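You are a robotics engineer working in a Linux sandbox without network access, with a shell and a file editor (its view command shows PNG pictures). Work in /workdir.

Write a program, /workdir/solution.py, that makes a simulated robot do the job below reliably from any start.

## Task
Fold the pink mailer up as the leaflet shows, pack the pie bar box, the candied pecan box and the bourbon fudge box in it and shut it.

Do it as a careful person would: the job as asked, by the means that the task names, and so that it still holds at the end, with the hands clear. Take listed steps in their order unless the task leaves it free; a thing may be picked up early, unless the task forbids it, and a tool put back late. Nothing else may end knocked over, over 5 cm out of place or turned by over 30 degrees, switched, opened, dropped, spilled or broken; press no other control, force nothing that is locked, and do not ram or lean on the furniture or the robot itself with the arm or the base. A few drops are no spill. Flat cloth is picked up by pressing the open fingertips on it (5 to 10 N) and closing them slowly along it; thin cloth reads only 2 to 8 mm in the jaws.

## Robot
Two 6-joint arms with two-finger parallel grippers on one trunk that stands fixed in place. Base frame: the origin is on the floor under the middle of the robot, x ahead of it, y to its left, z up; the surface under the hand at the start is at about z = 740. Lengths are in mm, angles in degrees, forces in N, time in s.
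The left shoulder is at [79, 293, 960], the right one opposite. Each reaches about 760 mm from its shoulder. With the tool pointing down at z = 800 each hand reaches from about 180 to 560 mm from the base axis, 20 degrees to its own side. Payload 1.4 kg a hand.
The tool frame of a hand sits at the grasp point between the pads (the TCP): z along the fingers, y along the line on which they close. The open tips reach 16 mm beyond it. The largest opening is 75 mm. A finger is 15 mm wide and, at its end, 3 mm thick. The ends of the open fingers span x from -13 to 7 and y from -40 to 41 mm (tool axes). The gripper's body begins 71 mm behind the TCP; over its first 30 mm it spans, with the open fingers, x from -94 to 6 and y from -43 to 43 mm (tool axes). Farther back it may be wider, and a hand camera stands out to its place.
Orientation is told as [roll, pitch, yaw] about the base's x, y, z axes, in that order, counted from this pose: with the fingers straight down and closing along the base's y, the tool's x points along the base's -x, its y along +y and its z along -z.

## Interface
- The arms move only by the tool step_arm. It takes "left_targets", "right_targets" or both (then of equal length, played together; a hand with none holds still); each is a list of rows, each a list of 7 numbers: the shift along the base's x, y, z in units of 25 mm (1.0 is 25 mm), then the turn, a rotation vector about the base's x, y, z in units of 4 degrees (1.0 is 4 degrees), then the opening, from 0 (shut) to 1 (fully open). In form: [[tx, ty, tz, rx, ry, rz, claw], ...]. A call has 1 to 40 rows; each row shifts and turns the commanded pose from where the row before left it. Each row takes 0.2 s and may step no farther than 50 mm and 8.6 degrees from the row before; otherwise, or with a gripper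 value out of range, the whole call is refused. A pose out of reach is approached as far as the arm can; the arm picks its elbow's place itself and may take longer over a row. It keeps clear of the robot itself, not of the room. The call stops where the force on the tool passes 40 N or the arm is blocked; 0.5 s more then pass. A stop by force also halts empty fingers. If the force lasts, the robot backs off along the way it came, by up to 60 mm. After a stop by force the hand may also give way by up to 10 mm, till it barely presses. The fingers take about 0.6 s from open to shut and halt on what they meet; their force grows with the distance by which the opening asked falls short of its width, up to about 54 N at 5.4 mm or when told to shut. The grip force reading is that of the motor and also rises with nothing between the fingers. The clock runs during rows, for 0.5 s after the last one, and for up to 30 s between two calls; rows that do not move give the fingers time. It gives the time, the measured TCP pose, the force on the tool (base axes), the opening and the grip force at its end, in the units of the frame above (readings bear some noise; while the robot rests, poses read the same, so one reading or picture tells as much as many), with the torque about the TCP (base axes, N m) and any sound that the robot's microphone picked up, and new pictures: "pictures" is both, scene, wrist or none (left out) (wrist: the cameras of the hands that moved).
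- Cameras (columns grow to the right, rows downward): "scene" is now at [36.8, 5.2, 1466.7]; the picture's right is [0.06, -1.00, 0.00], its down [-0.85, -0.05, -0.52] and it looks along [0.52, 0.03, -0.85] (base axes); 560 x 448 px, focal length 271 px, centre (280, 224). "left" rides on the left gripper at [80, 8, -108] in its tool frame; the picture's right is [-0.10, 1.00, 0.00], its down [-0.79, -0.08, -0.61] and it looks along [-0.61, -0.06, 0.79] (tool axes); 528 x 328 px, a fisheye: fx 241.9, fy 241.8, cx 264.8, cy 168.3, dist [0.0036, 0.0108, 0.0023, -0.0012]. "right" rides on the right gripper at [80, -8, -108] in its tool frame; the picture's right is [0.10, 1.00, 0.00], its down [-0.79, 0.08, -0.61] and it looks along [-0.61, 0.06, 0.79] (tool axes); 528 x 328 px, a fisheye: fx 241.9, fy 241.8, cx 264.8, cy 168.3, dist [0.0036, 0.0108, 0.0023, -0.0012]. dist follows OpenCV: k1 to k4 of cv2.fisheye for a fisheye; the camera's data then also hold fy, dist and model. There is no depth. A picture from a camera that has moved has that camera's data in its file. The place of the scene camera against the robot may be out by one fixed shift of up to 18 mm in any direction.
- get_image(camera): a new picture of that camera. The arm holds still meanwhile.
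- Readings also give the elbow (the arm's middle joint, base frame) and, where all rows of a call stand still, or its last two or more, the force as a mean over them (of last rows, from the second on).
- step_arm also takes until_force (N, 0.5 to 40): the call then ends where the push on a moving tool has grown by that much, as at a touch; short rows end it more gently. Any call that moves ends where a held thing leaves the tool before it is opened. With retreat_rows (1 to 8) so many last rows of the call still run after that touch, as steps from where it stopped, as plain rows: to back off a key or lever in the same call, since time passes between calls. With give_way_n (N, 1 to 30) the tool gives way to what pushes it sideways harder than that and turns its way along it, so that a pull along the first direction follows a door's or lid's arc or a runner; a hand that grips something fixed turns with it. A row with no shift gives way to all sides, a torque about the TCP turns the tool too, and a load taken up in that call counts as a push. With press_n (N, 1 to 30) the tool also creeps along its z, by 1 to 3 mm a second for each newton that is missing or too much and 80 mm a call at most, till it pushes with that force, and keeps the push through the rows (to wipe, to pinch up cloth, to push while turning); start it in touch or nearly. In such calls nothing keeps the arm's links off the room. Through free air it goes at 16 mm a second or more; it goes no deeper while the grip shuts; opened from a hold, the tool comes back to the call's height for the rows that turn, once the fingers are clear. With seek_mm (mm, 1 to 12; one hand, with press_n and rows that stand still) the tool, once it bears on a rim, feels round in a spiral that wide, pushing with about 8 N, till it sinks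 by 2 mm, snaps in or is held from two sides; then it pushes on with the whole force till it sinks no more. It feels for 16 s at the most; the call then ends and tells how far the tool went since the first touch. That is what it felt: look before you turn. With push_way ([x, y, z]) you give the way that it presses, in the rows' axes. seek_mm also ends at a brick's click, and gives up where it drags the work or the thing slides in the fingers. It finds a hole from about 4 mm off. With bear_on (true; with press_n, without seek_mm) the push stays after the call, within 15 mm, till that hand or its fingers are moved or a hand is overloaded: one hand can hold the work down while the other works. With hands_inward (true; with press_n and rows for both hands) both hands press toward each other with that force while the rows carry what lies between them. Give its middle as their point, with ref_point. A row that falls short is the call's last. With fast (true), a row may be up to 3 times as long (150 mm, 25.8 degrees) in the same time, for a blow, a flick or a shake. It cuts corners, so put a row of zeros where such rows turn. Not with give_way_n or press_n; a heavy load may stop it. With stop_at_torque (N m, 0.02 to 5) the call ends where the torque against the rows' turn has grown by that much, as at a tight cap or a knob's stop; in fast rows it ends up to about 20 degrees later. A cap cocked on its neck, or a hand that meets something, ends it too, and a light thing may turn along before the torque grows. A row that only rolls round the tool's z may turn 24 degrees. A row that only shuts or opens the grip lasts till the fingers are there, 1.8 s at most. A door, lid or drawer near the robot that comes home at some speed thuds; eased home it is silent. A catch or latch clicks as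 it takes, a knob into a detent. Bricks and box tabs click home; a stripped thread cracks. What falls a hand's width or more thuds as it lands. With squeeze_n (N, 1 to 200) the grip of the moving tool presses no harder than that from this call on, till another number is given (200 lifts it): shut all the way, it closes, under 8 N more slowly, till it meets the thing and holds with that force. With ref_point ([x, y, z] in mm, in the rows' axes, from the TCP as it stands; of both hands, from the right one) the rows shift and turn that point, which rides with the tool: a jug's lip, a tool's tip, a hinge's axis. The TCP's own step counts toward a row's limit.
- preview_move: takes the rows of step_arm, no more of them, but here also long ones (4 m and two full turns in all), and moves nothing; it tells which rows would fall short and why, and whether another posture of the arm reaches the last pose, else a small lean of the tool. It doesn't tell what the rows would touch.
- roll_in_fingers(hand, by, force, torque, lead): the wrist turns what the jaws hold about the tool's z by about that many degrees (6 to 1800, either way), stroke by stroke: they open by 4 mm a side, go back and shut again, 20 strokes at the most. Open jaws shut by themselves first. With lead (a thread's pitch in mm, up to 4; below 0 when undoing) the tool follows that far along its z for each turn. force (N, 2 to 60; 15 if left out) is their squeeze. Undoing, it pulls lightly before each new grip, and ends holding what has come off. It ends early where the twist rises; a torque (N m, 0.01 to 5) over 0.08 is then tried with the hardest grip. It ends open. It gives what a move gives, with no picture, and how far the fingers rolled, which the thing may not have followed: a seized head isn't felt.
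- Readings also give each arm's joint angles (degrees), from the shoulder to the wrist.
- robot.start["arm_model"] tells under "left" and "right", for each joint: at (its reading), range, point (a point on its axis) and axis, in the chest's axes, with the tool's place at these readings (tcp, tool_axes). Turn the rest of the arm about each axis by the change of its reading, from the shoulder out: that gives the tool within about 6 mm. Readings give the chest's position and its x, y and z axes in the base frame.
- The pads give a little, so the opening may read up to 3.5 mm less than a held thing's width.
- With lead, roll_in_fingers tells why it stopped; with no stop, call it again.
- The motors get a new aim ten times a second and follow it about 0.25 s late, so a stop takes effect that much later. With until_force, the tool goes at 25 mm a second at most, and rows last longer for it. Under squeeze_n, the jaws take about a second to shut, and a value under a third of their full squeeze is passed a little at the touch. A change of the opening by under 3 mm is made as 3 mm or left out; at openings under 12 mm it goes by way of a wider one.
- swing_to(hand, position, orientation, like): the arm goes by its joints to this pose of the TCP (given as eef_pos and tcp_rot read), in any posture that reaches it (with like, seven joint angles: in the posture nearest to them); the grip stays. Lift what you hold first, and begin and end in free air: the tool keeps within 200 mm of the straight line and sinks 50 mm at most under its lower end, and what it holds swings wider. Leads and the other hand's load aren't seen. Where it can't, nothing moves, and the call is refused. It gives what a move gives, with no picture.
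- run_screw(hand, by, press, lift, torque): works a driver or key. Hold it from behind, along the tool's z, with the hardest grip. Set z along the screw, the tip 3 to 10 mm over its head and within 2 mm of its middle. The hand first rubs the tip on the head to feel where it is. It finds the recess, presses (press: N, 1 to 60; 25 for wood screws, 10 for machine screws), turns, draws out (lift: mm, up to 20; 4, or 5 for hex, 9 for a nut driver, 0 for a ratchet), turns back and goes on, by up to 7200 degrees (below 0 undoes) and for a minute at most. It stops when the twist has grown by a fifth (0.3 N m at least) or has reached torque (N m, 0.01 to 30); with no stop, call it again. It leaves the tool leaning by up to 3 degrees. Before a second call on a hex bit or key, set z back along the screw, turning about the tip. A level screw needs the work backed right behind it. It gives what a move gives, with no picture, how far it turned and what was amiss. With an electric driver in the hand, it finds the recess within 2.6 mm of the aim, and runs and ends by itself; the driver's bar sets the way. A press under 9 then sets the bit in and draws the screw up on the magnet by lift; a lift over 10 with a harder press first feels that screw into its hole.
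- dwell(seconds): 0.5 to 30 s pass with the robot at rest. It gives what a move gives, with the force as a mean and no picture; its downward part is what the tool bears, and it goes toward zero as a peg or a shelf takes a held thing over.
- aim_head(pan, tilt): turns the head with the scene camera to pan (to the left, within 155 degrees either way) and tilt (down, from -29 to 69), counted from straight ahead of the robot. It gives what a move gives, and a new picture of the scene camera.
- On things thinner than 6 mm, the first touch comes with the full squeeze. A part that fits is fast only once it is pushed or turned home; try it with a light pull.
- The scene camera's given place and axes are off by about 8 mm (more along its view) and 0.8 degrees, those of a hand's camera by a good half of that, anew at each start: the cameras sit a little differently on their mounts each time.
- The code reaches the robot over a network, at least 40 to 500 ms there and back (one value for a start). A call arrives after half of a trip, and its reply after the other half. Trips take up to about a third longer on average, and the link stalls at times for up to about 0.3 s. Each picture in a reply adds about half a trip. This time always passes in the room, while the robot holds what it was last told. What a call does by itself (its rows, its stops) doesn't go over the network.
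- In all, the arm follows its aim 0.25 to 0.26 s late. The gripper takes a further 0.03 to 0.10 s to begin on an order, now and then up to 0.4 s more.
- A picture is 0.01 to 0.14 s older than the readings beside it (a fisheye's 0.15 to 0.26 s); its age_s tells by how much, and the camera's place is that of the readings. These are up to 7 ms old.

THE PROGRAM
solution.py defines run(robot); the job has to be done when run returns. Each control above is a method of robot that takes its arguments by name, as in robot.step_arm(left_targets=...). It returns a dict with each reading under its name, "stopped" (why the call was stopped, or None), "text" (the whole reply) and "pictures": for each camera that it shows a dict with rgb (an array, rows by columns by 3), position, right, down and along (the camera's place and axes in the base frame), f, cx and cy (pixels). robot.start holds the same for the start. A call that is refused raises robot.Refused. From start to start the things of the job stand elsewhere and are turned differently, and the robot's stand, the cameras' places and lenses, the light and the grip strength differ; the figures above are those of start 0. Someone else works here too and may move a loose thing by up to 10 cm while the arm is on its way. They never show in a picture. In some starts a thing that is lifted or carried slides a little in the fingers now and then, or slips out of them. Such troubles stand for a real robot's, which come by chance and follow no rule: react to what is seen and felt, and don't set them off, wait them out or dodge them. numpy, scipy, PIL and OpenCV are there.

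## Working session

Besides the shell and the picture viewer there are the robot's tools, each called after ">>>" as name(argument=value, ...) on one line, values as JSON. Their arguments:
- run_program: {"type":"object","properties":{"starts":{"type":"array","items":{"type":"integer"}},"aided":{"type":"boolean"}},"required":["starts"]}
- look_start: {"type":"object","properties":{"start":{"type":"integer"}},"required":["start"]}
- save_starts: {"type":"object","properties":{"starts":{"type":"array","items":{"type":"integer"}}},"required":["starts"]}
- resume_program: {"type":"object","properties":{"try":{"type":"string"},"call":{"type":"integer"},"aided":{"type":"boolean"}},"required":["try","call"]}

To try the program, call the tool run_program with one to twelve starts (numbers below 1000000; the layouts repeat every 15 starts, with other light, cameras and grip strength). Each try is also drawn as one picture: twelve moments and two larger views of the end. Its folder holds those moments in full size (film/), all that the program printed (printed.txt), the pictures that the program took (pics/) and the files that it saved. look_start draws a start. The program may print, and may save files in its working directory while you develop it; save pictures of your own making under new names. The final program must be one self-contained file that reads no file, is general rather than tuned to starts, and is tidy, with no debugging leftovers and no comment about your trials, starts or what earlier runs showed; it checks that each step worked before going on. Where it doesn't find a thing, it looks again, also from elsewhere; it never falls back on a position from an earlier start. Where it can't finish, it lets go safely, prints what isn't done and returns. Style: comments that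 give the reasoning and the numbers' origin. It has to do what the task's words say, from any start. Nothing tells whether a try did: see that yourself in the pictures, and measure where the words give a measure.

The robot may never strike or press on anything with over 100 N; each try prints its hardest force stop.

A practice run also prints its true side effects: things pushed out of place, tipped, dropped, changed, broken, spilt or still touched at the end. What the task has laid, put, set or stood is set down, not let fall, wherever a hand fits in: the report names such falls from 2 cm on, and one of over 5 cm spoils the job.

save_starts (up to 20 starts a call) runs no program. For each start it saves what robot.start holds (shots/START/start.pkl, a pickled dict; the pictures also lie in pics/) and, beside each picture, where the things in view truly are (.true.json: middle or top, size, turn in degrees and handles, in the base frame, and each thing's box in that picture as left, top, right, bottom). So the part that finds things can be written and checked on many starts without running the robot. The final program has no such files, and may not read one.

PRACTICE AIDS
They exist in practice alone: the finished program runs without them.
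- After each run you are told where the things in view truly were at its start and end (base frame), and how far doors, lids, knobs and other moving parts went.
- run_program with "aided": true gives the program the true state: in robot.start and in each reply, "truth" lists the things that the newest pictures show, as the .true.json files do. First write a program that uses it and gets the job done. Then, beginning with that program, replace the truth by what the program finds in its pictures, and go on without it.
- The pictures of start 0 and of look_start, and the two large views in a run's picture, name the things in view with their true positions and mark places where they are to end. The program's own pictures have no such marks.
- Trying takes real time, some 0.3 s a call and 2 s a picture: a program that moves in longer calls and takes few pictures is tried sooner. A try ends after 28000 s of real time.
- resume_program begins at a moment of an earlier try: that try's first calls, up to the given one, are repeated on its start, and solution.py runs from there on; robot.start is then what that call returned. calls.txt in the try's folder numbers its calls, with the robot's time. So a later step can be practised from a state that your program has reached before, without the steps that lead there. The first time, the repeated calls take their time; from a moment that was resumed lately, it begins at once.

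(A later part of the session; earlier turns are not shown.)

```bash
cd /workdir; grep -n "^def " dev/ops.py
```

```text
1:def lean(s, tilt, fwd=0, yaw=0):
4:def wrap(a): return (a + 180) % 360 - 180
5:def both(f): return {HAND[s]: f(s) for s in (1, -1)}
9:def drag_tool(s, p): return lean(s, 8 + max(0, 100 - s * p[1]) / 8, np.interp(p[0], [400, 600], [0, 25]))
10:def plan_stroke(b, goal):
22:def drag(b, goal, N=6):
36:def hold(b, s, x, y, R, N=16, w=0, side=(0, 0)):
49:def catch(b, s, A, r, R, N):
62:def prise(b, s, name, A0, r, stages, P, N, step, fwd=10):
77:def via(b, s, *ways, **kw): b.go('via', quiet=True, **{HAND[s]: list(ways)}, **kw)
78:def rise(b, s, dz=40): return Way(b.tip(HAND[s]) + dz * UP, b.rot(HAND[s]), b.cmd[HAND[s]][2])
79:def unload(b, s): return Way(b.tip(HAND[s]) + 3 * UP, b.rot(HAND[s]), b.cmd[HAND[s]][2])
81:def need(b, name, lo):
84:def fold_tuck(b):
100:def under_lid(t): return rv([0, 0, np.interp(t, [90, 130], [-18, 0])]) @ lean(-1, np.interp(t, [5, 30, 80, 150], [52, 72, 62, 22]), np.interp(t, [90, 150], [0, 12]))
102:def rock(b):
111:def fold_front(b):
126:def fold_back(b, leave):
137:def carry(b, s, goal):
149:def turn(b):
153:def fold_ears(b, s, last=False):
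173:def crease_side(b, s):
186:def flatten(b, s):
197:def lift_side(b, s):
206:def track(b, s, ways, tag, gain=.8, most=40, **kw):
217:def square(s, tilt, fwd): return rv([-s * tilt, 0, 0]) @ rv([0, -fwd, 0]) @ R0
219:def raise_side(b, s):
228:def roll_side(b, s):
235:def press_side(b, s):
248:def fold_side(b, s):
252:def tip_box(b, s):
263:def stand_side(b, s):
277:def fold_wing(b, s, wait=8):
290:def move_box(b, s, goal):
299:def enter(b, s):
301:def leave(b, s):
304:def slack(b, h, way):
308:def pack(b, name, Y):
326:def spread(b, s):
331:def away(b, s): via(b, s, b.way((-50, s * 30, 130), lean(s, 5, 20), 50), b.way((-50, s * 240, 140), lean(s, 15, 15), 50), pictures='scene')
333:def straddle(b, lam, t, r=47, Y=20, N=1.5):
338:def shut(b):
```

```bash
cd /workdir && cat tr m.py; ls runs | tail -30; grep -n "roll_side\|==" runs/073_start10/trace.txt | cut -c1-230 | tail -50
```

```text
#!/bin/bash
# tr RUN/START a b
awk -v a=$2 -v b=$3 '{n=($1=="==")?$2:$1} n+0>=a && n+0<=b' runs/${1/\//_start}/trace.txt | cut -c1-${4:-170}
#!/usr/bin/env python3
# usage: m.py RUN 12r 13l 14-20s ... [c=3] [f=1.0] [crop=x0,y0,x1,y1]   (numbers: calls in log.pkl)
import sys,glob,pickle,cv2,numpy as np
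d=glob.glob('/workdir/runs/'+sys.argv[1].replace('/','_start'))[0]; cols=3; f=1.; crop=None; out='a'; P=[]
L=pickle.load(open(d+'/log.pkl','rb'))
def dec(p):
    im=p['rgb']
    return cv2.imdecode(im,1) if im.ndim==1 else im[:,:,::-1].copy()
for a in sys.argv[2:]:
    if a.startswith('c='): cols=int(a[2:])
    elif a.startswith('f='): f=float(a[2:])
    elif a.startswith('o='): out=a[2:]
    elif a.startswith('crop='): crop=list(map(int,a[5:].split(',')))
    else:
        num=a.rstrip('rls'); lo,hi=(map(int,num.split('-')) if '-' in num else (int(num),)*2)
        for i,r in enumerate(L):
            n=r.get('n',i+1)
            for ch in a[len(num):]:
                cam={'r':'right','l':'left','s':'scene'}[ch]
                if lo<=n<=hi and cam in (r.get('pictures') or {}): P.append((f"{n}{ch} {r.get('tag','')}",dec(r['pictures'][cam])))
ims=[]
for name,im in P:
    if im.shape[0]==328: im=cv2.rotate(im,cv2.ROTATE_180)
    else:
        c=crop or (140,110,420,330); im=im[c[1]:c[3],c[0]:c[2]]
    s=528*f/im.shape[1]; im=cv2.resize(im,None,fx=s,fy=s,interpolation=cv2.INTER_CUBIC if s>1 else cv2.INTER_AREA)
    cv2.putText(im,name,(4,16),0,.55,(0,255,255),2); ims.append(im)
rows=[]; W=ims[0].shape[1]
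for k in range(0,len(ims),cols):
    r=ims[k:k+cols]; H=max(i.shape[0] for i in r); row=np.zeros((H,W*cols,3),np.uint8)
    for j,i in enumerate(r): row[:i.shape[0],j*W:j*W+min(W,i.shape[1])]=i[:,:W]
    rows.append(row)
cv2.imwrite(f'/workdir/tmp/{out}.png',np.vstack(rows))
052_start10
053_start10
054_start10
055_start10
056_start10
057_start10
058_start10
059_start10
060_start10
061_start10
062_start10
063_start10
064_start10
065_start10
066_start10
067_start10
068_start10
069_start10
070_start10
071_start0
071_start10
071_start12
071_start4
072_start10
072_start13
072_start2
072_start7
073_start10
073_start13
073_start7
40:== 36 park['candied pecan'] M[403,2,-5]  | m0.99 e[0,0,0]
46:== 41 drag[] M[403,38,-65]  | m0.92 e[1,-0,0]
52:== 46 drag[] M[399,34,-88]  | m0.88 e[1,-1,0]
65:== 58 prise_lid M[399,32,-88] li5 | m0.89 e[0,-1,0]
79:== 71 crease_tuck M[398,29,-88] li6 tu57 | m0.91 e[-1,-1,1]
89:== 80 crease_front M[398,33,-87] fr16 li6 tu56 | m0.89 e[-0,-1,0]
105:== 95 raise_walls M[399,40,-87] fr92 ba92 tu45 Lfe-27 Lbe-27 Rfe-27 Rbe-27 | m0.82 e[1,-1,0] tu-6 Lbe+8 Rbe+9
112:== 101 carry[] M[399,-16,-30] fr91 ba90 tu54 Lfe-27 Lbe-27 Rfe-27 Rbe-27 | m0.94 e[1,1,0] tu-16
119:== 107 carry[] M[438,-1,-1] fr89 ba94 li2 tu58 Lfe-27 Lbe-27 Rfe-27 Rbe-27 | m0.93 e[0,1,0]
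129:== 116 fold_ear[1, -1] M[464,-13,-12] fr111 ba84 tu58 Lbe-27 Lou-2 Rfe-27 Rbe-27 | m0.96 e[0,-0,-0] Lfe+83
136:== 122 carry[] M[435,2,0] fr92 ba82 tu58 Lbe-27 Rfe-27 Rbe-27 | m0.97 e[1,-1,0]
146:== 131 fold_ear[1, -1] M[440,6,0] fr82 ba82 tu58 Lfe90 Lbe-27 Rfe-27 Rbe-27 | m0.94 e[0,-1,1]
156:== 140 fold_ear[1, 1] M[445,11,0] fr82 ba84 tu58 Lfe90 Lbe-27 Rfe-27 Rbe-27 | m0.93 e[1,-2,1]
163:== 146 carry[] M[435,4,0] fr82 ba83 tu58 Lfe90 Lbe-27 Rfe-27 Rbe-27 | m0.94 e[1,-0,1]
173:== 155 fold_ear[1, 1] M[440,8,1] fr82 ba84 tu58 Lfe90 Lbe-27 Rfe-27 Rbe-27 | m0.95 e[0,-1,-0]
183:== 164 fold_ear[1, 1] M[443,10,1] fr82 ba79 tu58 Lfe90 Lbe82 Rfe-27 Rbe-27 | m0.93 e[1,-1,0]
193:== 173 fold_ear[-1, -1] M[445,13,1] fr84 ba80 tu58 Lfe89 Lbe81 Rfe88 Rbe-27 | m0.93 e[-0,1,0]
200:== 179 carry[] M[436,2,0] fr82 ba79 tu58 Lfe89 Lbe81 Rfe88 Rbe-27 | m0.95 e[0,0,1]
210:== 188 fold_ear[-1, 1] M[435,2,0] fr82 ba76 tu58 Lfe89 Lbe81 Rfe88 Rbe84 | m0.95 e[1,1,1]
220:== 197 push_upright[1] M[435,5,1] fr82 ba92 tu58 Lfe88 Lbe81 Rfe87 Rbe84 | m0.91 e[0,0,0]
230:== 206 push_upright[1] M[435,7,2] fr82 ba92 tu58 Lfe88 Lbe81 Rfe87 Rbe84 | m0.93 e[1,1,0]
238:== 213 crease_side[-1] M[438,8,3] fr83 ba81 tu58 Lfe88 Lbe81 Rfe86 Rbe83 Rou21 | m0.93 e[1,0,-0]
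243:218 roll_side:1288 r[-5,-213,17]F[1,-1,0]w0
244:219 roll_side:1289 r[-9,-122,76]F[2,-2,-1]w64 M[440,6,3] fr83 ba81 Lfe88 Lbe81 Rfe89 Rbe89 Rou89 Rto5 Rin4
245:220 roll_side:1291 r[-8,-82,79]F[-4,-8,5]w65 M[440,7,3] fr83 ba80 Lfe88 Lbe81 Rfe129 Rbe117 Rou94 Rto28 Rin12
246:221 roll_side:1292 r[-1,-78,56]F[-2,-8,4]w50 M[442,11,3] fr83 ba80 Lfe88 Lbe81 Rfe144 Rbe129 Rou95 Rto74 Rin13
247:222 roll_side:1294 l[-7,13,7]F[-1,1,2]w0 r[1,-82,59]F[-3,-2,5]w45 M[449,25,5] fr83 ba80 Lfe88 Lbe81 Rfe116 Rbe120 Rou93 Rto64 Rin30 stopped in row 6 (left hand): the force on the tool passed its limit at 40 N (the readings are
248:  ! 222 roll_side:1294 stopped in row 6 (left hand): the force on the tool passed its limit at 40 N (the readings are from 
249:  FAILED 222 roll_side[-1] FAILED stopped in row 6 (left hand): the force on the tool passed its limit a
259:== 231 roll_side[-1] FAILED M[449,26,5] fr83 ba80 tu58 Lfe88 Lbe81 Rfe88 Rbe120 Rou52 Rto37 Rin15 | m0.82 e[1,0,0] Rfe-13 Rou+31 Rto-40 Rin-15
266:== 237 carry[] M[434,5,1] fr81 ba80 tu58 Lfe88 Lbe81 Rfe88 Rbe84 Rou52 Rto37 Rin15 | m0.89 e[0,-1,0]
271:242 roll_side:1288 r[-12,-214,10]F[0,-1,1]w0
272:243 roll_side:1289 r[-18,-123,69]F[2,-1,-0]w65 M[440,-1,1] fr81 ba80 Lfe88 Lbe81 Rfe88 Rbe86 Rou73 Rto38 Rin15
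273:244 roll_side:1291 r[-18,-82,69]F[-1,-9,4]w66 M[440,-1,1] fr81 ba80 Lfe88 Lbe81 Rfe109 Rbe107 Rou93 Rto37 Rin16
274:245 roll_side:1292 r[-12,-75,51]F[-9,-19,18]w51 M[442,1,1] fr79 ba79 Lfe88 Lbe81 Rfe145 Rbe141 Rou97 Rto57 Rin34
275:246 roll_side:1294 l[-6,17,7]F[-0,1,4]w0 r[-11,-79,55]F[-1,-2,4]w50 M[446,6,2] fr79 ba78 Lfe88 Lbe81 Rfe131 Rbe135 Rou96 Rto61 Rin29 stopped in row 2 (left hand): the force on the tool passed its limit at 40 N (the readings ar
276:  ! 246 roll_side:1294 stopped in row 2 (left hand): the force on the tool passed its limit at 40 N (the readings are from 
277:  FAILED 246 roll_side[-1] FAILED stopped in row 2 (left hand): the force on the tool passed its limit a
286:== 254 roll_side[-1] FAILED M[445,8,2] fr79 ba78 tu58 Lfe88 Lbe81 Rfe88 Rbe135 Rou54 Rto37 Rin16 | m0.92 e[1,-0,0]
293:== 260 carry[] M[434,4,1] fr78 ba78 tu58 Lfe88 Lbe81 Rfe88 Rbe84 Rou54 Rto37 Rin16 | m0.91 e[0,-1,0]
303:== 269 push_upright[1] M[436,-2,-2] fr78 ba77 tu58 Lfe83 Lbe81 Rfe87 Rbe84 Rou54 Rto36 Rin15 | m0.91 e[1,-0,1]
313:== 278 push_upright[1] M[440,-8,-4] fr78 ba75 tu58 Lfe83 Lbe81 Rfe87 Rbe84 Rou54 Rto36 Rin15 | m0.94 e[1,1,1]
323:== 287 push_upright[-1] M[458,-13,2] fr79 ba73 tu58 Lfe78 Lbe81 Rfe87 Rbe84 Rou54 Rto37 Rin14 | m0.91 e[1,1,0] Lfe+8
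330:== 293 carry[] M[432,1,1] fr77 ba74 tu58 Lfe78 Lbe81 Rfe87 Rbe84 Rou54 Rto37 Rin14 | m0.91 e[-0,-0,-0] Lfe+6
341:== 301 push_upright[-1] FAILED M[441,-4,0] fr77 ba74 tu58 Lfe78 Lbe81 Rfe87 Rbe84 Rou52 Rto37 Rin14 | m0.94 e[2,-0,1] Lfe+17
351:== 310 push_upright[-1] M[460,-8,6] fr82 ba76 tu58 Lfe78 Lbe80 Rfe87 Rbe84 Rou54 Rto37 Rin14 | m0.94 e[0,1,1]
358:== 316 carry[] M[435,3,1] fr81 ba76 tu58 Lfe78 Lbe80 Rfe87 Rbe84 Rou54 Rto37 Rin14 | m0.90 e[0,-0,0]
```

```bash
cd /workdir && sed -n 248,360p dev/ops.py; for r in 056 057 058 059; do echo "--- $r"; grep -v "^ *$" runs/${r}_start10/printed.txt | cut -c1-210 | tail -22; done
```

```text
def fold_side(b, s):
    n = 'LR'[s < 0]
    crease_side(b, s); b.expect(**{n + 'in': 87, n + 'top': 11}); lift_side(b, s); raise_side(b, s); roll_side(b, s); press_side(b, s); b.expect(**{n + 'in': 90, n + 'top': 90, n + 'out': 90})

def tip_box(b, s):
    h = HAND[s]; t = b.box.ang['fw']; A = Arc((-64, 55 * s, 1), (-1, 0, 0)); R = lean(s, 0, 90 - t, 90); b.touching = ('fw',)
    via(b, s, b.way(A.at(t, 115), R, 40), b.way(A.at(t, 38), R, 40))
    b.go('pinch', hold=2, squeeze_n=200, **{h: b.way(A.at(t, 38), R, 0)})
    c = V(0, s * 103, 0)
    def W(a): Q = rv([-s * a, 0, 0]); return b.way(c + Q @ (A.at(t, 38) - c) + UP * min(a, 30) * .5, Q @ R)
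    T = [W(a) for a in (0, 15, 30, 45, 60)]; b.blind = 1
    b.go('tip', step=15, ang=5, hold=2, pictures='both', **{h: T[1:]})
    b.go('tip back', step=15, ang=5, hold=1, pictures='scene', **{h: T[-2::-1]}); b.blind = 0
    via(b, s, b.here(h).but(w=40), b.here(h).but(w=40), b.way(A.at(t, 115), R, 40), pictures='scene'); b.expect(**{'LR'[s < 0] + 'out': 20})

def stand_side(b, s):
    h = HAND[s]; n = 'LR'[s < 0]; b.touching = (n + 'in', n + 'top', n + 'out'); X = 5
    R = lambda tilt=55: square(s, tilt, 25); A = Arc((X, s * 103, 1), (0, s, 0))
    via(b, s, b.way((X - 10, s * 275, 120), square(s, 30, 25)), b.way((X, s * 262, 15), R()), b.way((X, s * 215, 15), R()), pictures='both')
    W = lambda t, w: b.way(A.at(t, 100, 2), R(), w, -s, F=A.m(t) * 1.5, **{n + 'out': max(t + 10, 20)})
    b.go('raise', step=12, hold=1, pictures='both', **{h: [W(12, 0), W(30, 0), W(50, 20), W(70, 62), W(88, 64)]})
    b.go('up', step=8, hold=1, pictures='both', **{h: [b.way((X, s * 105, 46), R(), 64, s, F=(0, -6 * s, 0), **{n + 'out': 90, n + 'top': 45})]})
    need(b, n + 'out', 85)
    W = lambda tilt, w, z=34, N=7, D=1: b.way((X, s * 105, z), square(s, tilt, 25), w, s, F=(1, -N * s, -D)); b.blind = 1
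    for T in (((48, 62, 40), (42, 57)), ((31, 47),), ((19, 36, 30),), ((8, 24, 26),), ((0, 14, 24),), ((0, 0, 22, 2),)):
        b.go('roll', step=6, ang=3, hold=2, pictures='both', **{h: [W(*t) for t in T]})
        print('    w %.1f g %.0f' % (b.r[h + '_width'], b.r[h + '_gripper_force']))
    b.go('off', step=12, pictures='both', **{h: [b.here(h).but(w=36), b.here(h).but(w=36), b.here(h).but(80 * UP, w=36)]}); b.blind = 0

def fold_wing(b, s, wait=8):
    h = HAND[s]; n = 'LR'[s < 0] + 'wing'; b.touching = (n, 'lid'); lam = -15
    def W(y, d, w, t=0, F=(0, 0), yaw=0):
        R = rv([0, 0, s * yaw]) @ rv([0, 12, 0]) @ lean(s, 66, 0, 90)
        return b.way(b.box.at('lid', 189, s * y, d, lid=lam), R, w, 1 if R[0, 1] < 0 else -1, F=(-F[0], -s * F[1], 0), **{n: t, 'lid': lam if d > -20 else -25})
    via(b, s, b.way((20, s * 200, 150), lean(s, 45, 15, 45)), W(185, -25, 0, yaw=20), W(165, -38, 0, yaw=20), W(132, -38, 0, yaw=20))
    b.go(n, step=12, hold=1, pictures='both', **{h: [W(132, -8, 0, 0, (2, 0), 15), W(130, 7, 10, 20, (3, 1), 10), W(122, 22, 30, 40, (2, 1.5), 5), W(112, 31, 50, 60, (1, 2))]})
    b.go(n, step=12, hold=1, pictures='both', **{h: [W(100, 33, 64, 78, (0, 2)), W(82, 33, 64, 105, (0, 2))]})
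    b.go(n, step=12, hold=3, pictures='both', **{h: [W(80, 35, 38, 108, (0, 2)), W(70, 27, 30, 130, (0, 2)), W(66, 15, 18, 155, (0, 1)), W(65, 2, 0, 175)]})
    print('    w %.1f g %.0f' % (b.r[h + '_width'], b.r[h + '_gripper_force']))
    b.go('set', hold=wait * 5, pictures='wrist', **{h: W(65, 2, 0, 175)})
    b.go('back', step=14, pictures='both', **{h: [W(66, 20, 30, 150), W(80, 33, 60, 110), W(105, 33, 64, 95), W(160, 33, 64, 95), b.way((0, s * 200, 150), lean(s, 45, 15, 45), lid=-25)]})

def move_box(b, s, goal):
    h = HAND[s]; t = b.box.ang['fw']; A = Arc((-64, 45 * s, 1), (-1, 0, 0)); R = lean(s, 10, 90 - t, 90); b.touching = ('fw',)
    via(b, s, b.way(A.at(t, 115), R, 40), b.way(A.at(t, 38), R, 40))
    b.go('pinch', hold=2, squeeze_n=40, **{h: b.way(A.at(t, 38), R, 0)})
    p0 = b.box.pose.copy(); ways = []
    for k in np.linspace(0, 1, 4)[1:]:
        b.box.pose = p0 + k * V(*(goal[:2] - p0[:2]), wrap(goal[2] - p0[2])); ways.append(b.way(A.at(t, 38) + 2 * UP, R, 0))
    b.blind = 1; b.go('move', step=12, ang=4, hold=1, pictures='scene', **{h: ways}); b.blind = 0
    via(b, s, b.here(h).but(w=40), b.here(h).but(w=40), b.way(A.at(t, 115), R, 40), squeeze_n=200, pictures='scene')
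def enter(b, s):
    RH = lean(s, 10, 20); via(b, s, b.way((-40, s * 110, 140), RH), b.way((-35, s * 15, 110), RH), b.way((-12, s * 10, 60), RH)); hold(b, s, 0, s * 10, RH, 13)
def leave(b, s):
    RH = lean(s, 10, 20); via(b, s, unload(b, s), b.way((-12, s * 10, 60), RH), b.way((-40, s * 20, 120), RH), b.way((-50, s * 220, 150), lean(s, 25, 15)), pictures='scene'); b.last.pop(HAND[s])

def slack(b, h, way):
    """degrees left to the nearest joint stop at this pose; below 0 if out of reach"""
    A = b.arm[h]; q, e = A.ik(way.tcp(), way.R, A.q0)
    return -e if e > 1 else (np.minimum(q - A.lim[:, 0], A.lim[:, 1] - q) - V(0, 0, 15, 0, 0, 0)).min()
def pack(b, name, Y):
    t = b.T[name]; c = V(*t['centre'][:2], TABLE); s = 1 if c[1] > 0 else -1; h = HAND[s]; opts = []
    for a in (t['yaw'] + 90, t['yaw'] - 90):
        for fwd in (27, 34):
            Z = rv([0, 0, a]); g = Way(c + Z @ V(-12, 0, 9), Z @ lean(s, 0, fwd), 72)
            opts.append((min(slack(b, h, g), slack(b, h, g.but(70 * UP)), 15) - fwd / 10, fwd, g))
    m, fwd, g = max(opts, key=lambda o: o[0]); print('   ', name, m, fwd)
    b.blind = 1
    via(b, s, Way((350, s * 300, 900), lean(s, 10, 10), 72), g.but(70 * UP), g.but(25 * UP))
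    b.go('down', step=10, hold=1, **{h: g})
    b.go('grip', hold=4, squeeze_n=14, pictures='wrist', **{h: g.but(w=0)}); print('    w %.1f g %.0f' % (b.r[h + '_width'], b.r[h + '_gripper_force'])); b.blind = 0
    R = lean(s, 0, fwd); P = lambda x, y, z, w=0, **k: b.way((x - 8, y, z + 9 + CARD), R, w, **k)
    b.go('carry', pictures='both', **{h: [g.but(90 * UP, w=0), P(-60, s * 200, 100), P(-40, Y, 100), P(0, Y, 70)]})
    b.go('lower', step=12, hold=1, pictures='both', **{h: [P(0, Y, 15), P(0, Y, 0, F=(0, 0, -2))]})
    b.go('open', step=12, hold=2, pictures='both', **{h: P(0, Y, 0, 51)})
    b.go('out', step=20, pictures='both', **{h: [P(0, Y, 30, 51), P(-10, Y, 80, 51)]})
    print('   ', [(k[:5], b.box.local(V(*t['centre'])).round(), t['yaw'], t['tilt']) for k, t in b.T.items() if k.endswith(' box')])
    return s, R
def spread(b, s):
    h = HAND[s]; R = lean(s, 0, 20); P = lambda z, w: b.way((-2, -4, z), R, w)
    via(b, s, P(90, 0), P(35, 0), squeeze_n=200)
    b.go('spread', step=10, hold=2, pictures='both', **{h: [P(9, 0), P(9, 15), P(9, 30), P(9, 38)]})
    via(b, s, P(9, 33), P(90, 33), pictures='both')
def away(b, s): via(b, s, b.way((-50, s * 30, 130), lean(s, 5, 20), 50), b.way((-50, s * 240, 140), lean(s, 15, 15), 50), pictures='scene')

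def straddle(b, lam, t, r=47, Y=20, N=1.5):
    ang = dict(lid=lam, tuck=t); phi = np.interp(lam, [-27, 20, 66], [34, 26, 18]); R = rv([0, 0, 90]) @ square(1, phi, 25)
    p = b.box.at('tuck', 251 + r, Y, -2.5, **ang); n = b.box.frames(ang)['lid'][0][:, 2]; d = V(cos(phi), 0, sin(phi))
    w = np.clip((b.box.at('lid', 200, Y, -5.5, **ang) - p) @ n / (d @ n), 40, 75)
    return b.way(p, R, w, 1, F=N * b.box.frames(ang)['tuck'][0][:, 2], **ang)
def shut(b):
    via(b, 1, Way((350, 380, 950), lean(1, 10, 15), 50))
    move_box(b, -1, V(385, 50, -87)); b.touching = ('tuck', 'lid', 'fw', 'bw')
    RB = rv([0, 0, 90]) @ lean(-1, 58, 15)
    via(b, -1, Way((340, 100, 910), lean(-1, 25, 10)), Way((340, 50, 995), lean(-1, 55, 10)), Way((340, -130, 995), lean(-1, 55, 10)), b.way((210, 20, 150), RB), b.way((130, 20, 50), RB), b.way((75, 20, 40), RB)); b.go('backstop', step=8, hold=1, right=b.way((56, 20, 40), RB), pictures='both')
    S = straddle(b, -26, 44, N=0).but(b.box.Z @ V(25, 0, 0))
    via(b, 1, S.but(b.box.Z @ V(-150, 0, 30)), S.but(b.box.Z @ V(-20, 0, 35)), S, pictures='both')
    for T in (((-26, 44), (-10, 50), (0, 60)), ((12, 75), (20, 88)), ((28, 104, 47, 20, 2.5), (40, 114, 44, 20, 3)), ((54, 116, 42, 20, 3),), ((62, 116, 40, 20, 3),), ((71, 114, 38, 20, 3),)):
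        b.go('shut', step=10, hold=1, pictures='both', left=[straddle(b, *t) for t in T]); print(b.r['left_width'])
    w = straddle(b, 71, 114, 38); R = rv([0, 0, 90]) @ square(1, 0, 25)
    P = lambda x, z, F=0: b.way((x, 20, z), R, w.w, -1, F=(0, 0, -F))
    b.go('close', step=8, hold=1, pictures='both', left=[P(-12, 80, 2)])
    b.go('close', step=8, hold=3, pictures='both', left=[P(-25, 72, 3), P(-40, 68, 10)])
    b.go('off', step=8, hold=15, pictures='both', left=[P(-40, 75), P(-40, 150)], right=b.way((120, 20, 60), RB))
--- 056
135 pinch l[-65,60,34]F[1,-1,2] M445,10,15,t1 Lbe=79 Lfe=84 Rin=90 Rout=90 Rtop=90 bw=88 fw=89
136 tip l[-66,118,72]F[-2,-0,2] M430,73,23,t60 Lbe=84 Lfe=86 Lin=6 Lout=46 Ltop=7 Rin=90 Rout=90 Rtop=90 bw=87 fw=90
137 tip back l[-67,60,35]F[-4,4,0] M445,15,19,t1 Lbe=79 Lfe=83 Lout=20 Rin=90 Rout=90 Rtop=90 bw=88 fw=90 lid=-26
142 hold r[-8,-14,5]F[3,-3,20] M445,15,19 Lbe=79 Lfe=83 Lout=19 Rbe=90 Rin=90 Rout=90 Rtop=90 bw=88 fw=90 lid=-25
144 raise l[-0,132,71]F[-0,2,-2] M445,15,19 Lbe=89 Lfe=89 Lin=4 Lout=82 Ltop=5 Rin=90 Rout=90 Rtop=90 bw=87 fw=89
145 up l[-1,87,77]F[-3,3,3] M445,15,19 Lbe=90 Lfe=90 Lin=12 Lout=90 Ltop=32 Rin=90 Rout=90 Rtop=90 bw=87 fw=89
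146 roll l[3,81,61]F[-7,9,8] M445,15,19 Lbe=90 Lfe=90 Lin=12 Lout=90 Ltop=62 Rin=90 Rout=90 Rtop=90 bw=88 fw=89
    w 56.7 g 1
147 roll l[4,81,51]F[-2,5,3] M445,15,19 Lbe=90 Lfe=90 Lin=9 Lout=90 Ltop=92 Rin=90 Rout=90 Rtop=90 bw=88 fw=89
    w 45.8 g 3
148 roll l[5,83,42]F[-7,8,9] M445,15,19 Lbe=90 Lfe=90 Lin=30 Lout=90 Ltop=100 Rin=90 Rout=90 Rtop=90 bw=88 fw=89 lid=-25
    w 35.0 g 4
149 roll l[7,89,32]F[-0,0,0] M445,15,19 Lbe=90 Lfe=90 Lin=59 Lout=90 Ltop=99 Rin=90 Rout=90 Rtop=90 bw=88 fw=89 lid=-25 stopped in row 5 (left hand): the held thing left the tool; the commanded pose is now the 
150 roll l[7,86,32]F[-8,8,8] r[-8,-15,4]F[-0,-3,24] M445,15,19 Lfe=90 Lin=59 Lout=90 Ltop=99 Rin=90 Rout=90 Rtop=90 bw=88 fw=89 lid=-25
    w 23.1 g 5
151 roll l[6,87,30]F[-10,10,16] M445,15,19 Lfe=90 Lin=60 Lout=90 Ltop=99 Rin=90 Rout=90 Rtop=90 bw=88 fw=89 lid=-25
    w 21.3 g 48
152 roll l[9,93,30]F[-4,2,19] M445,15,19 Lfe=90 Lin=68 Lout=89 Ltop=95 Rin=90 Rout=90 Rtop=90 bw=88 fw=89 lid=-25
    w 19.6 g 51
153 off l[8,92,108]F[0,0,-2] M445,15,19 Lfe=86 Lin=36 Lout=51 Ltop=58 Rin=90 Rout=90 Rtop=90 bw=88 fw=89 lid=-25 tuck=44
--- 057
148 roll l[7,79,30]F[-5,6,8] M445,15,19 Lbe=90 Lfe=90 Lin=34 Lout=90 Ltop=99 Rin=90 Rout=90 Rtop=90 bw=88 fw=89 lid=-25
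    w 43.0 g 2
149 roll l[7,86,16]F[1,0,-1] M445,15,19 Lbe=90 Lfe=90 Lin=61 Lout=90 Ltop=98 Rin=90 Rout=90 Rtop=90 bw=88 fw=89 lid=-25 stopped in row 6 (left hand): the held thing left the tool; the commanded pose is now the 
150 roll l[7,83,15]F[-4,5,1] r[-9,-15,4]F[1,-3,23] M445,15,19 Lin=59 Lout=90 Ltop=98 Rin=90 Rout=90 Rtop=89 bw=88 fw=89 lid=-25 tuck=44
    w 31.1 g 3
151 roll l[8,87,16]F[0,3,2] M445,15,19 Lfe=90 Lin=80 Lout=90 Ltop=84 Rin=90 Rout=90 Rtop=89 bw=88 fw=89 lid=-25
    w 23.1 g 11
152 roll l[8,91,17]F[-1,3,-3] M445,15,19 Lfe=90 Lin=102 Lout=90 Ltop=72 Rin=90 Rout=90 Rtop=89 bw=88 fw=89 lid=-25
    w 15.0 g 12
153 roll l[9,96,16]F[4,-5,0] M445,15,19 Lfe=90 Lin=110 Lout=90 Ltop=70 Rin=90 Rout=90 Rtop=89 bw=87 fw=89 lid=-25
    w 8.8 g 54
154 roll l[7,97,16]F[4,-2,2] M445,15,19 Lfe=90 Lin=110 Lout=90 Ltop=70 Rin=90 Rout=90 Rtop=89 bw=87 fw=89 lid=-25
    w 8.8 g 54
155 off l[7,96,103]F[0,-1,-1] M445,15,19 Lfe=90 Lin=109 Lout=90 Ltop=69 Rin=90 Rout=90 Rtop=89 bw=87 fw=89 lid=-25
--- 058
158 press l[-1,95,73]F[-0,-1,16] M445,15,19 Lbe=90 Lfe=90 Lin=109 Lout=90 Ltop=70 Rin=90 Rtop=89 bw=87 fw=89 lid=-25 tuck=44
159 press l[-2,96,72]F[1,-1,23] M445,15,19 Lbe=90 Lfe=90 Lin=109 Lout=90 Ltop=70 Rin=90 Rtop=89 bw=87 fw=89 lid=-25 tuck=44
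160 press l[-3,97,70]F[-1,-2,26] M445,15,19 Lbe=90 Lfe=90 Lin=109 Lout=90 Ltop=70 Rin=90 Rtop=89 bw=87 fw=89 lid=-25 tuck=44
161 press l[-3,98,69]F[0,-1,29] M445,15,19 Lbe=90 Lfe=90 Lin=108 Lout=90 Ltop=70 Rin=90 Rtop=89 bw=87 fw=89 lid=-25 tuck=44
162 press l[-5,98,66]F[2,-1,30] M445,15,19 Lbe=90 Lfe=90 Lin=108 Lout=90 Ltop=70 Rin=90 Rtop=89 bw=87 fw=89 lid=-25 tuck=44
--- 059
157 shut l[3,96,34]F[3,-2,3] M445,15,19 Lfe=90 Lin=111 Lout=90 Ltop=69 Rin=90 Rout=90 Rtop=89 bw=87 fw=89 lid=-25
    w 9.4 g 17 [110.6, 90.0, 69.4]
158 down l[3,98,31]F[-1,-0,16] M445,15,19 Lfe=90 Lin=100 Lout=90 Ltop=80 Rin=90 Rout=90 Rtop=89 bw=88 fw=89 lid=-25 heard: click, click
    w 9.4 g 12 [99.9, 89.7, 80.4]
159 off l[3,96,118]F[-0,0,-1] M445,15,19 Lfe=90 Lin=99 Lout=90 Ltop=80 Rin=90 Rout=90 Rtop=89 bw=89 fw=89 lid=-25 tuck=44
```

```bash
cd /workdir && ./m.py 073/10 219-221s c=3 crop=200,150,380,290
```

```text
(no output)
```

View /workdir/tmp/a.png

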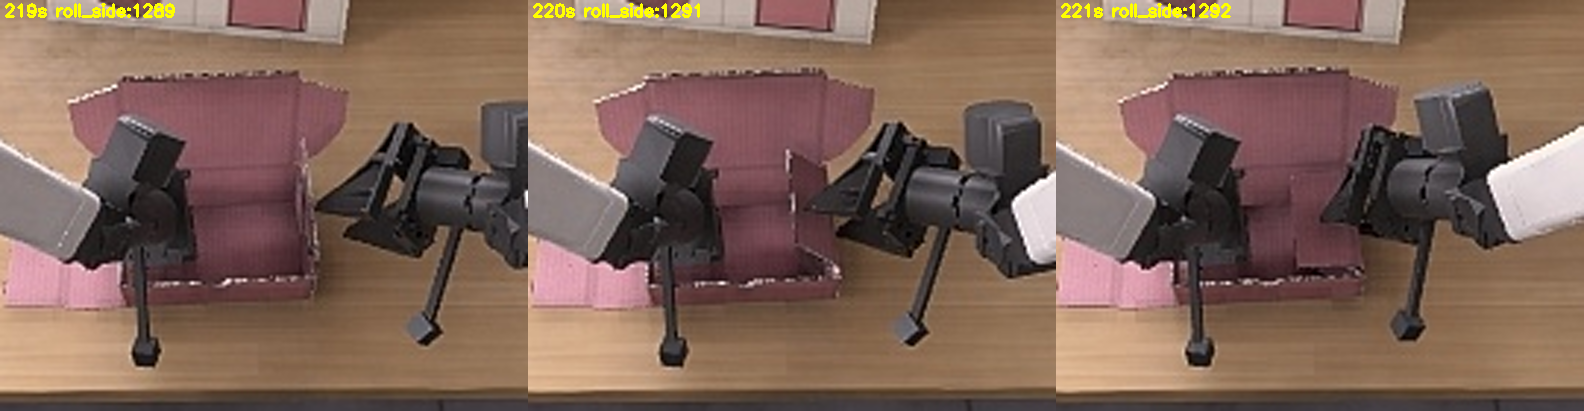

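```bash
cd /workdir && for s in 7 13; do echo "--- $s"; grep -E "fold_ear|push_up|raise_walls|crease_side" runs/073_start$s/trace.txt | grep " M\[" | sed -E 's/fold_ear:[0-9]+/ear/; s/ tu[0-9]+//' | cut -c1-150 | head -42; done
```

```text
--- 7
95 raise_walls:1192 l[-20,17,35]F[-3,0,12]w0 M[406,49,-86] fr143 li3 Lfe-16 Rfe-16
96 raise_walls:1193 l[-17,17,19]F[2,1,14]w0 M[406,49,-86] fr159 li3 Lfe-69 Rfe-69
99 raise_walls:1198 r[87,-5,90]F[2,-0,-0]w0 M[406,57,-85] fr160 ba72 li11 Lfe-71 Rfe-71
100 raise_walls:1199 r[32,-7,31]F[8,-0,13]w0 M[406,57,-85] fr160 ba136 li-13 Lfe-71 Rfe-71
102 raise_walls:1202 r[30,-8,21]F[4,1,20]w0 M[405,64,-84] fr96 ba149 Lbe-31 Rfe-40 Rbe-31
== 104 raise_walls M[405,65,-84] fr96 ba87 Lfe-40 Lbe-31 Rfe-40 Rbe-13 | m0.70 e[-2,1,0] li+68 tu+60 Rfe+10
122 ear l[-53,65,15]F[6,5,-1]w0 M[445,1,-2] fr82 ba81 Lfe166 Lbe-13 Rfe-40 Rbe-13
== 125 fold_ear[1, -1] M[445,1,-2] fr82 ba81 Lfe90 Lbe-13 Rfe-40 Rbe-13 | m0.92 e[-2,1,1] Lfe-8
131 ear l[40,59,22]F[-2,2,2]w0 M[449,4,-1] fr82 ba78 Lfe90 Lbe150 Rfe-40 Rbe-13
== 134 fold_ear[1, 1] M[449,5,-1] fr82 ba78 Lfe90 Lbe79 Rfe-40 Rbe-13 | m0.88 e[-1,0,-0] Lfe-9
146 ear r[-60,-59,22]F[4,-1,-1]w0 M[445,5,3] fr64 ba77 Lfe89 Lbe79 Rfe172 Rbe-13
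== 149 fold_ear[-1, -1] M[445,5,3] fr64 ba77 Lfe89 Lbe79 Rfe93 Rbe-13 | m0.93 e[-2,2,1] Lfe-8 Rfe-10
155 ear r[43,-52,27]F[-2,-1,2]w0 M[452,0,3] fr78 ba76 Lfe89 Lbe79 Rfe93 Rbe153
== 158 fold_ear[-1, 1] M[452,0,3] fr78 ba76 Lfe89 Lbe79 Rfe93 Rbe153 | m0.93 e[-2,2,1] Lfe-7
170 push_upright:1246 r[75,-84,28]F[7,-4,-3]w0 M[438,-2,1] fr78 ba92 Lfe89 Lbe79 Rfe93 Rbe81 Rwi-14
== 173 push_upright[1] M[438,-2,1] fr78 ba92 Lfe89 Lbe79 Rfe93 Rbe81 | m0.94 e[-1,2,1]
177 crease_side:1263 r[-71,-58,77]F[-0,-1,2]w3 M[441,-55,1]t59 fr79 ba79 Lfe89 Lbe79 Rfe92 Rbe80 Rou48 Rto6 Rin5
178 crease_side:1264 r[-70,-52,42]F[-3,-2,3]w3 M[439,-1,2] fr79 ba79 Lfe89 Lbe79 Rfe92 Rbe80 Rou20
== 180 crease_side[-1] M[439,-1,2] fr79 ba79 Lfe89 Lbe79 Rfe92 Rbe80 Rou20 | m0.92 e[-0,1,-0]
208 push_upright:1246 r[-97,-72,32]F[-6,-1,7]w0 M[448,0,6] fr78 ba68 Lfe87 Lbe79 Rfe93 Rbe84 Rou77 Rto18
== 211 push_upright[-1] M[447,1,6] fr78 ba68 Lfe85 Lbe79 Rfe93 Rbe84 Rou57 Rto18 | m0.89 e[1,2,0]
223 push_upright:1246 r[86,-83,25]F[11,-7,0]w0 M[436,-8,-2] fr78 ba73 Lfe85 Lbe79 Rfe92 Rbe83 Rou67 Rto18
== 226 push_upright[1] M[436,-7,-2] fr78 ba73 Lfe85 Lbe79 Rfe92 Rbe83 Rou57 Rto18 | m0.93 e[-1,2,0]
232 push_upright:1246 r[89,-83,26]F[11,-7,0]w0 M[436,-12,-5] fr78 ba72 Lfe85 Lbe79 Rfe92 Rbe83 Rou64 Rto18
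== 235 push_upright[1] M[436,-12,-5] fr78 ba72 Lfe85 Lbe79 Rfe92 Rbe83 Rou57 Rto18 | m0.91 e[-0,1,1]
241 push_upright:1246 r[-97,-70,34]F[-6,-2,7]w0 M[452,-15,1] fr80 ba69 Lfe85 Lbe78 Rfe92 Rbe85 Rou79 Rto18
== 244 push_upright[-1] M[451,-15,1] fr80 ba69 Lfe85 Lbe78 Rfe92 Rbe83 Rou57 Rto18 | m0.93 e[-1,2,0]
== 258 push_upright[1] FAILED M[437,-3,1] fr79 ba70 Lfe85 Lbe78 Rfe92 Rbe83 Rou56 Rto18 | m0.93 e[-0,1,-0] Rfe-23
--- 13
90 raise_walls:1192 l[-18,19,35]F[-4,-1,11]w0 M[417,51,-89] fr143 li4 Lfe-17 Rfe-17
91 raise_walls:1193 l[-13,19,20]F[1,-0,13]w0 M[417,51,-89] fr159 li4 Lfe-71 Rfe-71
94 raise_walls:1198 r[90,-3,88]F[4,-2,2]w0 M[417,60,-89] fr160 ba70 li14 Lfe-72 Rfe-72
95 raise_walls:1199 r[39,-6,29]F[7,-3,13]w0 M[417,60,-89] fr160 ba132 li-11 Lfe-72 Rfe-72
97 raise_walls:1202 r[40,-7,18]F[3,-1,21]w0 M[416,70,-87] fr96 ba145 Lbe-20 Rfe-40 Rbe-20
== 99 raise_walls M[416,79,-87] fr96 ba83 Lfe-40 Lbe-20 Rfe-40 Rbe-20 | m0.85 e[1,1,-0]
117 ear l[-85,65,14]F[-4,13,6]w0 M[470,-10,-12] fr108 ba76 Lfe7 Lbe-6 Rfe-40 Rbe-6
== 120 fold_ear[1, -1] M[471,-10,-12] fr108 ba76 Lfe-6 Lbe-6 Rfe-40 Rbe-6 | m0.92 e[-2,-1,-0] Lfe+88
132 ear l[-78,65,15]F[-6,11,7]w0 M[469,-7,-8]t1 fr110 ba75 Lfe20 Lbe-6 Lou-6 Lto5 Rfe-40 Rbe-6
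== 135 fold_ear[1, -1] M[471,-6,-11] fr110 ba75 Lfe4 Lbe-6 Lou-6 Rfe-40 Rbe-6 | m0.94 e[-1,-1,0] Lfe+78
147 ear l[-54,58,18]F[5,3,-2]w0 M[450,4,-2] fr82 ba75 Lfe166 Lbe-6 Rfe-40 Rbe-6
== 150 fold_ear[1, -1] M[450,4,-2] fr82 ba75 Lfe89 Lbe-6 Rfe-40 Rbe-6 | m0.93 e[-2,-0,1] Lfe-7
162 ear l[45,57,24]F[-2,1,2]w0 M[439,10,1] fr83 ba72 Lfe89 Lbe157 Rfe-40 Rbe-6
== 165 fold_ear[1, 1] M[439,10,1] fr83 ba72 Lfe89 Lbe82 Rfe-40 Rbe-6 | m0.92 e[-1,-0,0] Lfe-7
171 ear r[-60,-60,23]F[3,-1,-1]w0 M[454,12,4] fr67 ba72 Lfe88 Lbe82 Rfe172 Rbe-6
== 174 fold_ear[-1, -1] M[455,12,4] fr67 ba72 Lfe88 Lbe82 Rfe92 Rbe-6 | m0.94 e[-2,1,0] Lfe-7 Rfe-10
186 ear r[46,-56,30]F[-2,-1,1]w0 M[443,3,2] fr79 ba70 Lfe88 Lbe82 Rfe92 Rbe154
== 189 fold_ear[-1, 1] M[443,3,2] fr79 ba70 Lfe88 Lbe82 Rfe92 Rbe81 | m0.94 e[-1,2,0] Lfe-6 Rfe-10
195 push_upright:1246 r[73,-87,30]F[8,-3,-3]w0 M[450,-1,3] fr79 ba92 li-4 Lfe88 Lbe82 Rfe92 Rbe81 Rwi-16
== 198 push_upright[1] M[450,-1,3] fr79 ba92 li-4 Lfe88 Lbe82 Rfe92 Rbe81 Rwi-4 | m0.95 e[-2,1,-0] Rfe-10
208 crease_side:1263 r[-72,-59,78]F[0,0,2]w2 M[444,-46,2]t59 fr80 ba78 Lfe88 Lbe82 Rfe90 Rbe80 Rwi-4 Rou45 Rto7 Rin6
209 crease_side:1264 r[-71,-54,41]F[0,-1,1]w2 M[440,11,3] fr80 ba78 Lfe88 Lbe82 Rfe90 Rbe80 Rwi-4 Rou19
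== 211 crease_side[-1] M[440,11,3] fr80 ba78 Lfe88 Lbe82 Rfe90 Rbe80 Rwi-4 Rou19 | m0.93 e[-0,0,-0] Rfe-9
239 push_upright:1246 r[83,-84,26]F[12,-9,-1]w0 M[434,1,-2] fr78 ba73 Lfe88 Lbe82 Rfe92 Rbe82 Rwi-4 Rou67 Rto11
== 242 push_upright[1] M[434,2,-2] fr78 ba73 Lfe88 Lbe82 Rfe92 Rbe82 Rwi-4 Rou53 Rto11 | m0.91 e[-1,2,0]
248 push_upright:1246 r[86,-85,29]F[11,-9,0]w0 M[433,-2,-5] fr78 ba73 Lfe84 Lbe82 Rfe92 Rbe82 Rwi-3 Rou64 Rto11
== 251 push_upright[1] M[433,-2,-5] fr78 ba73 Lfe84 Lbe82 Rfe92 Rbe82 Rwi-4 Rou53 Rto11 | m0.92 e[-1,1,0]
263 push_upright:1246 r[86,-84,27]F[13,-8,0]w0 M[430,0,-3] fr78 ba72 Lfe84 Lbe82 Rfe92 Rbe82 Rwi-4 Rou63 Rto11
== 266 push_upright[1] M[430,0,-3] fr78 ba72 Lfe84 Lbe82 Rfe92 Rbe82 Rwi-4 Rou53 Rto11 | m0.94 e[-1,2,0]
```

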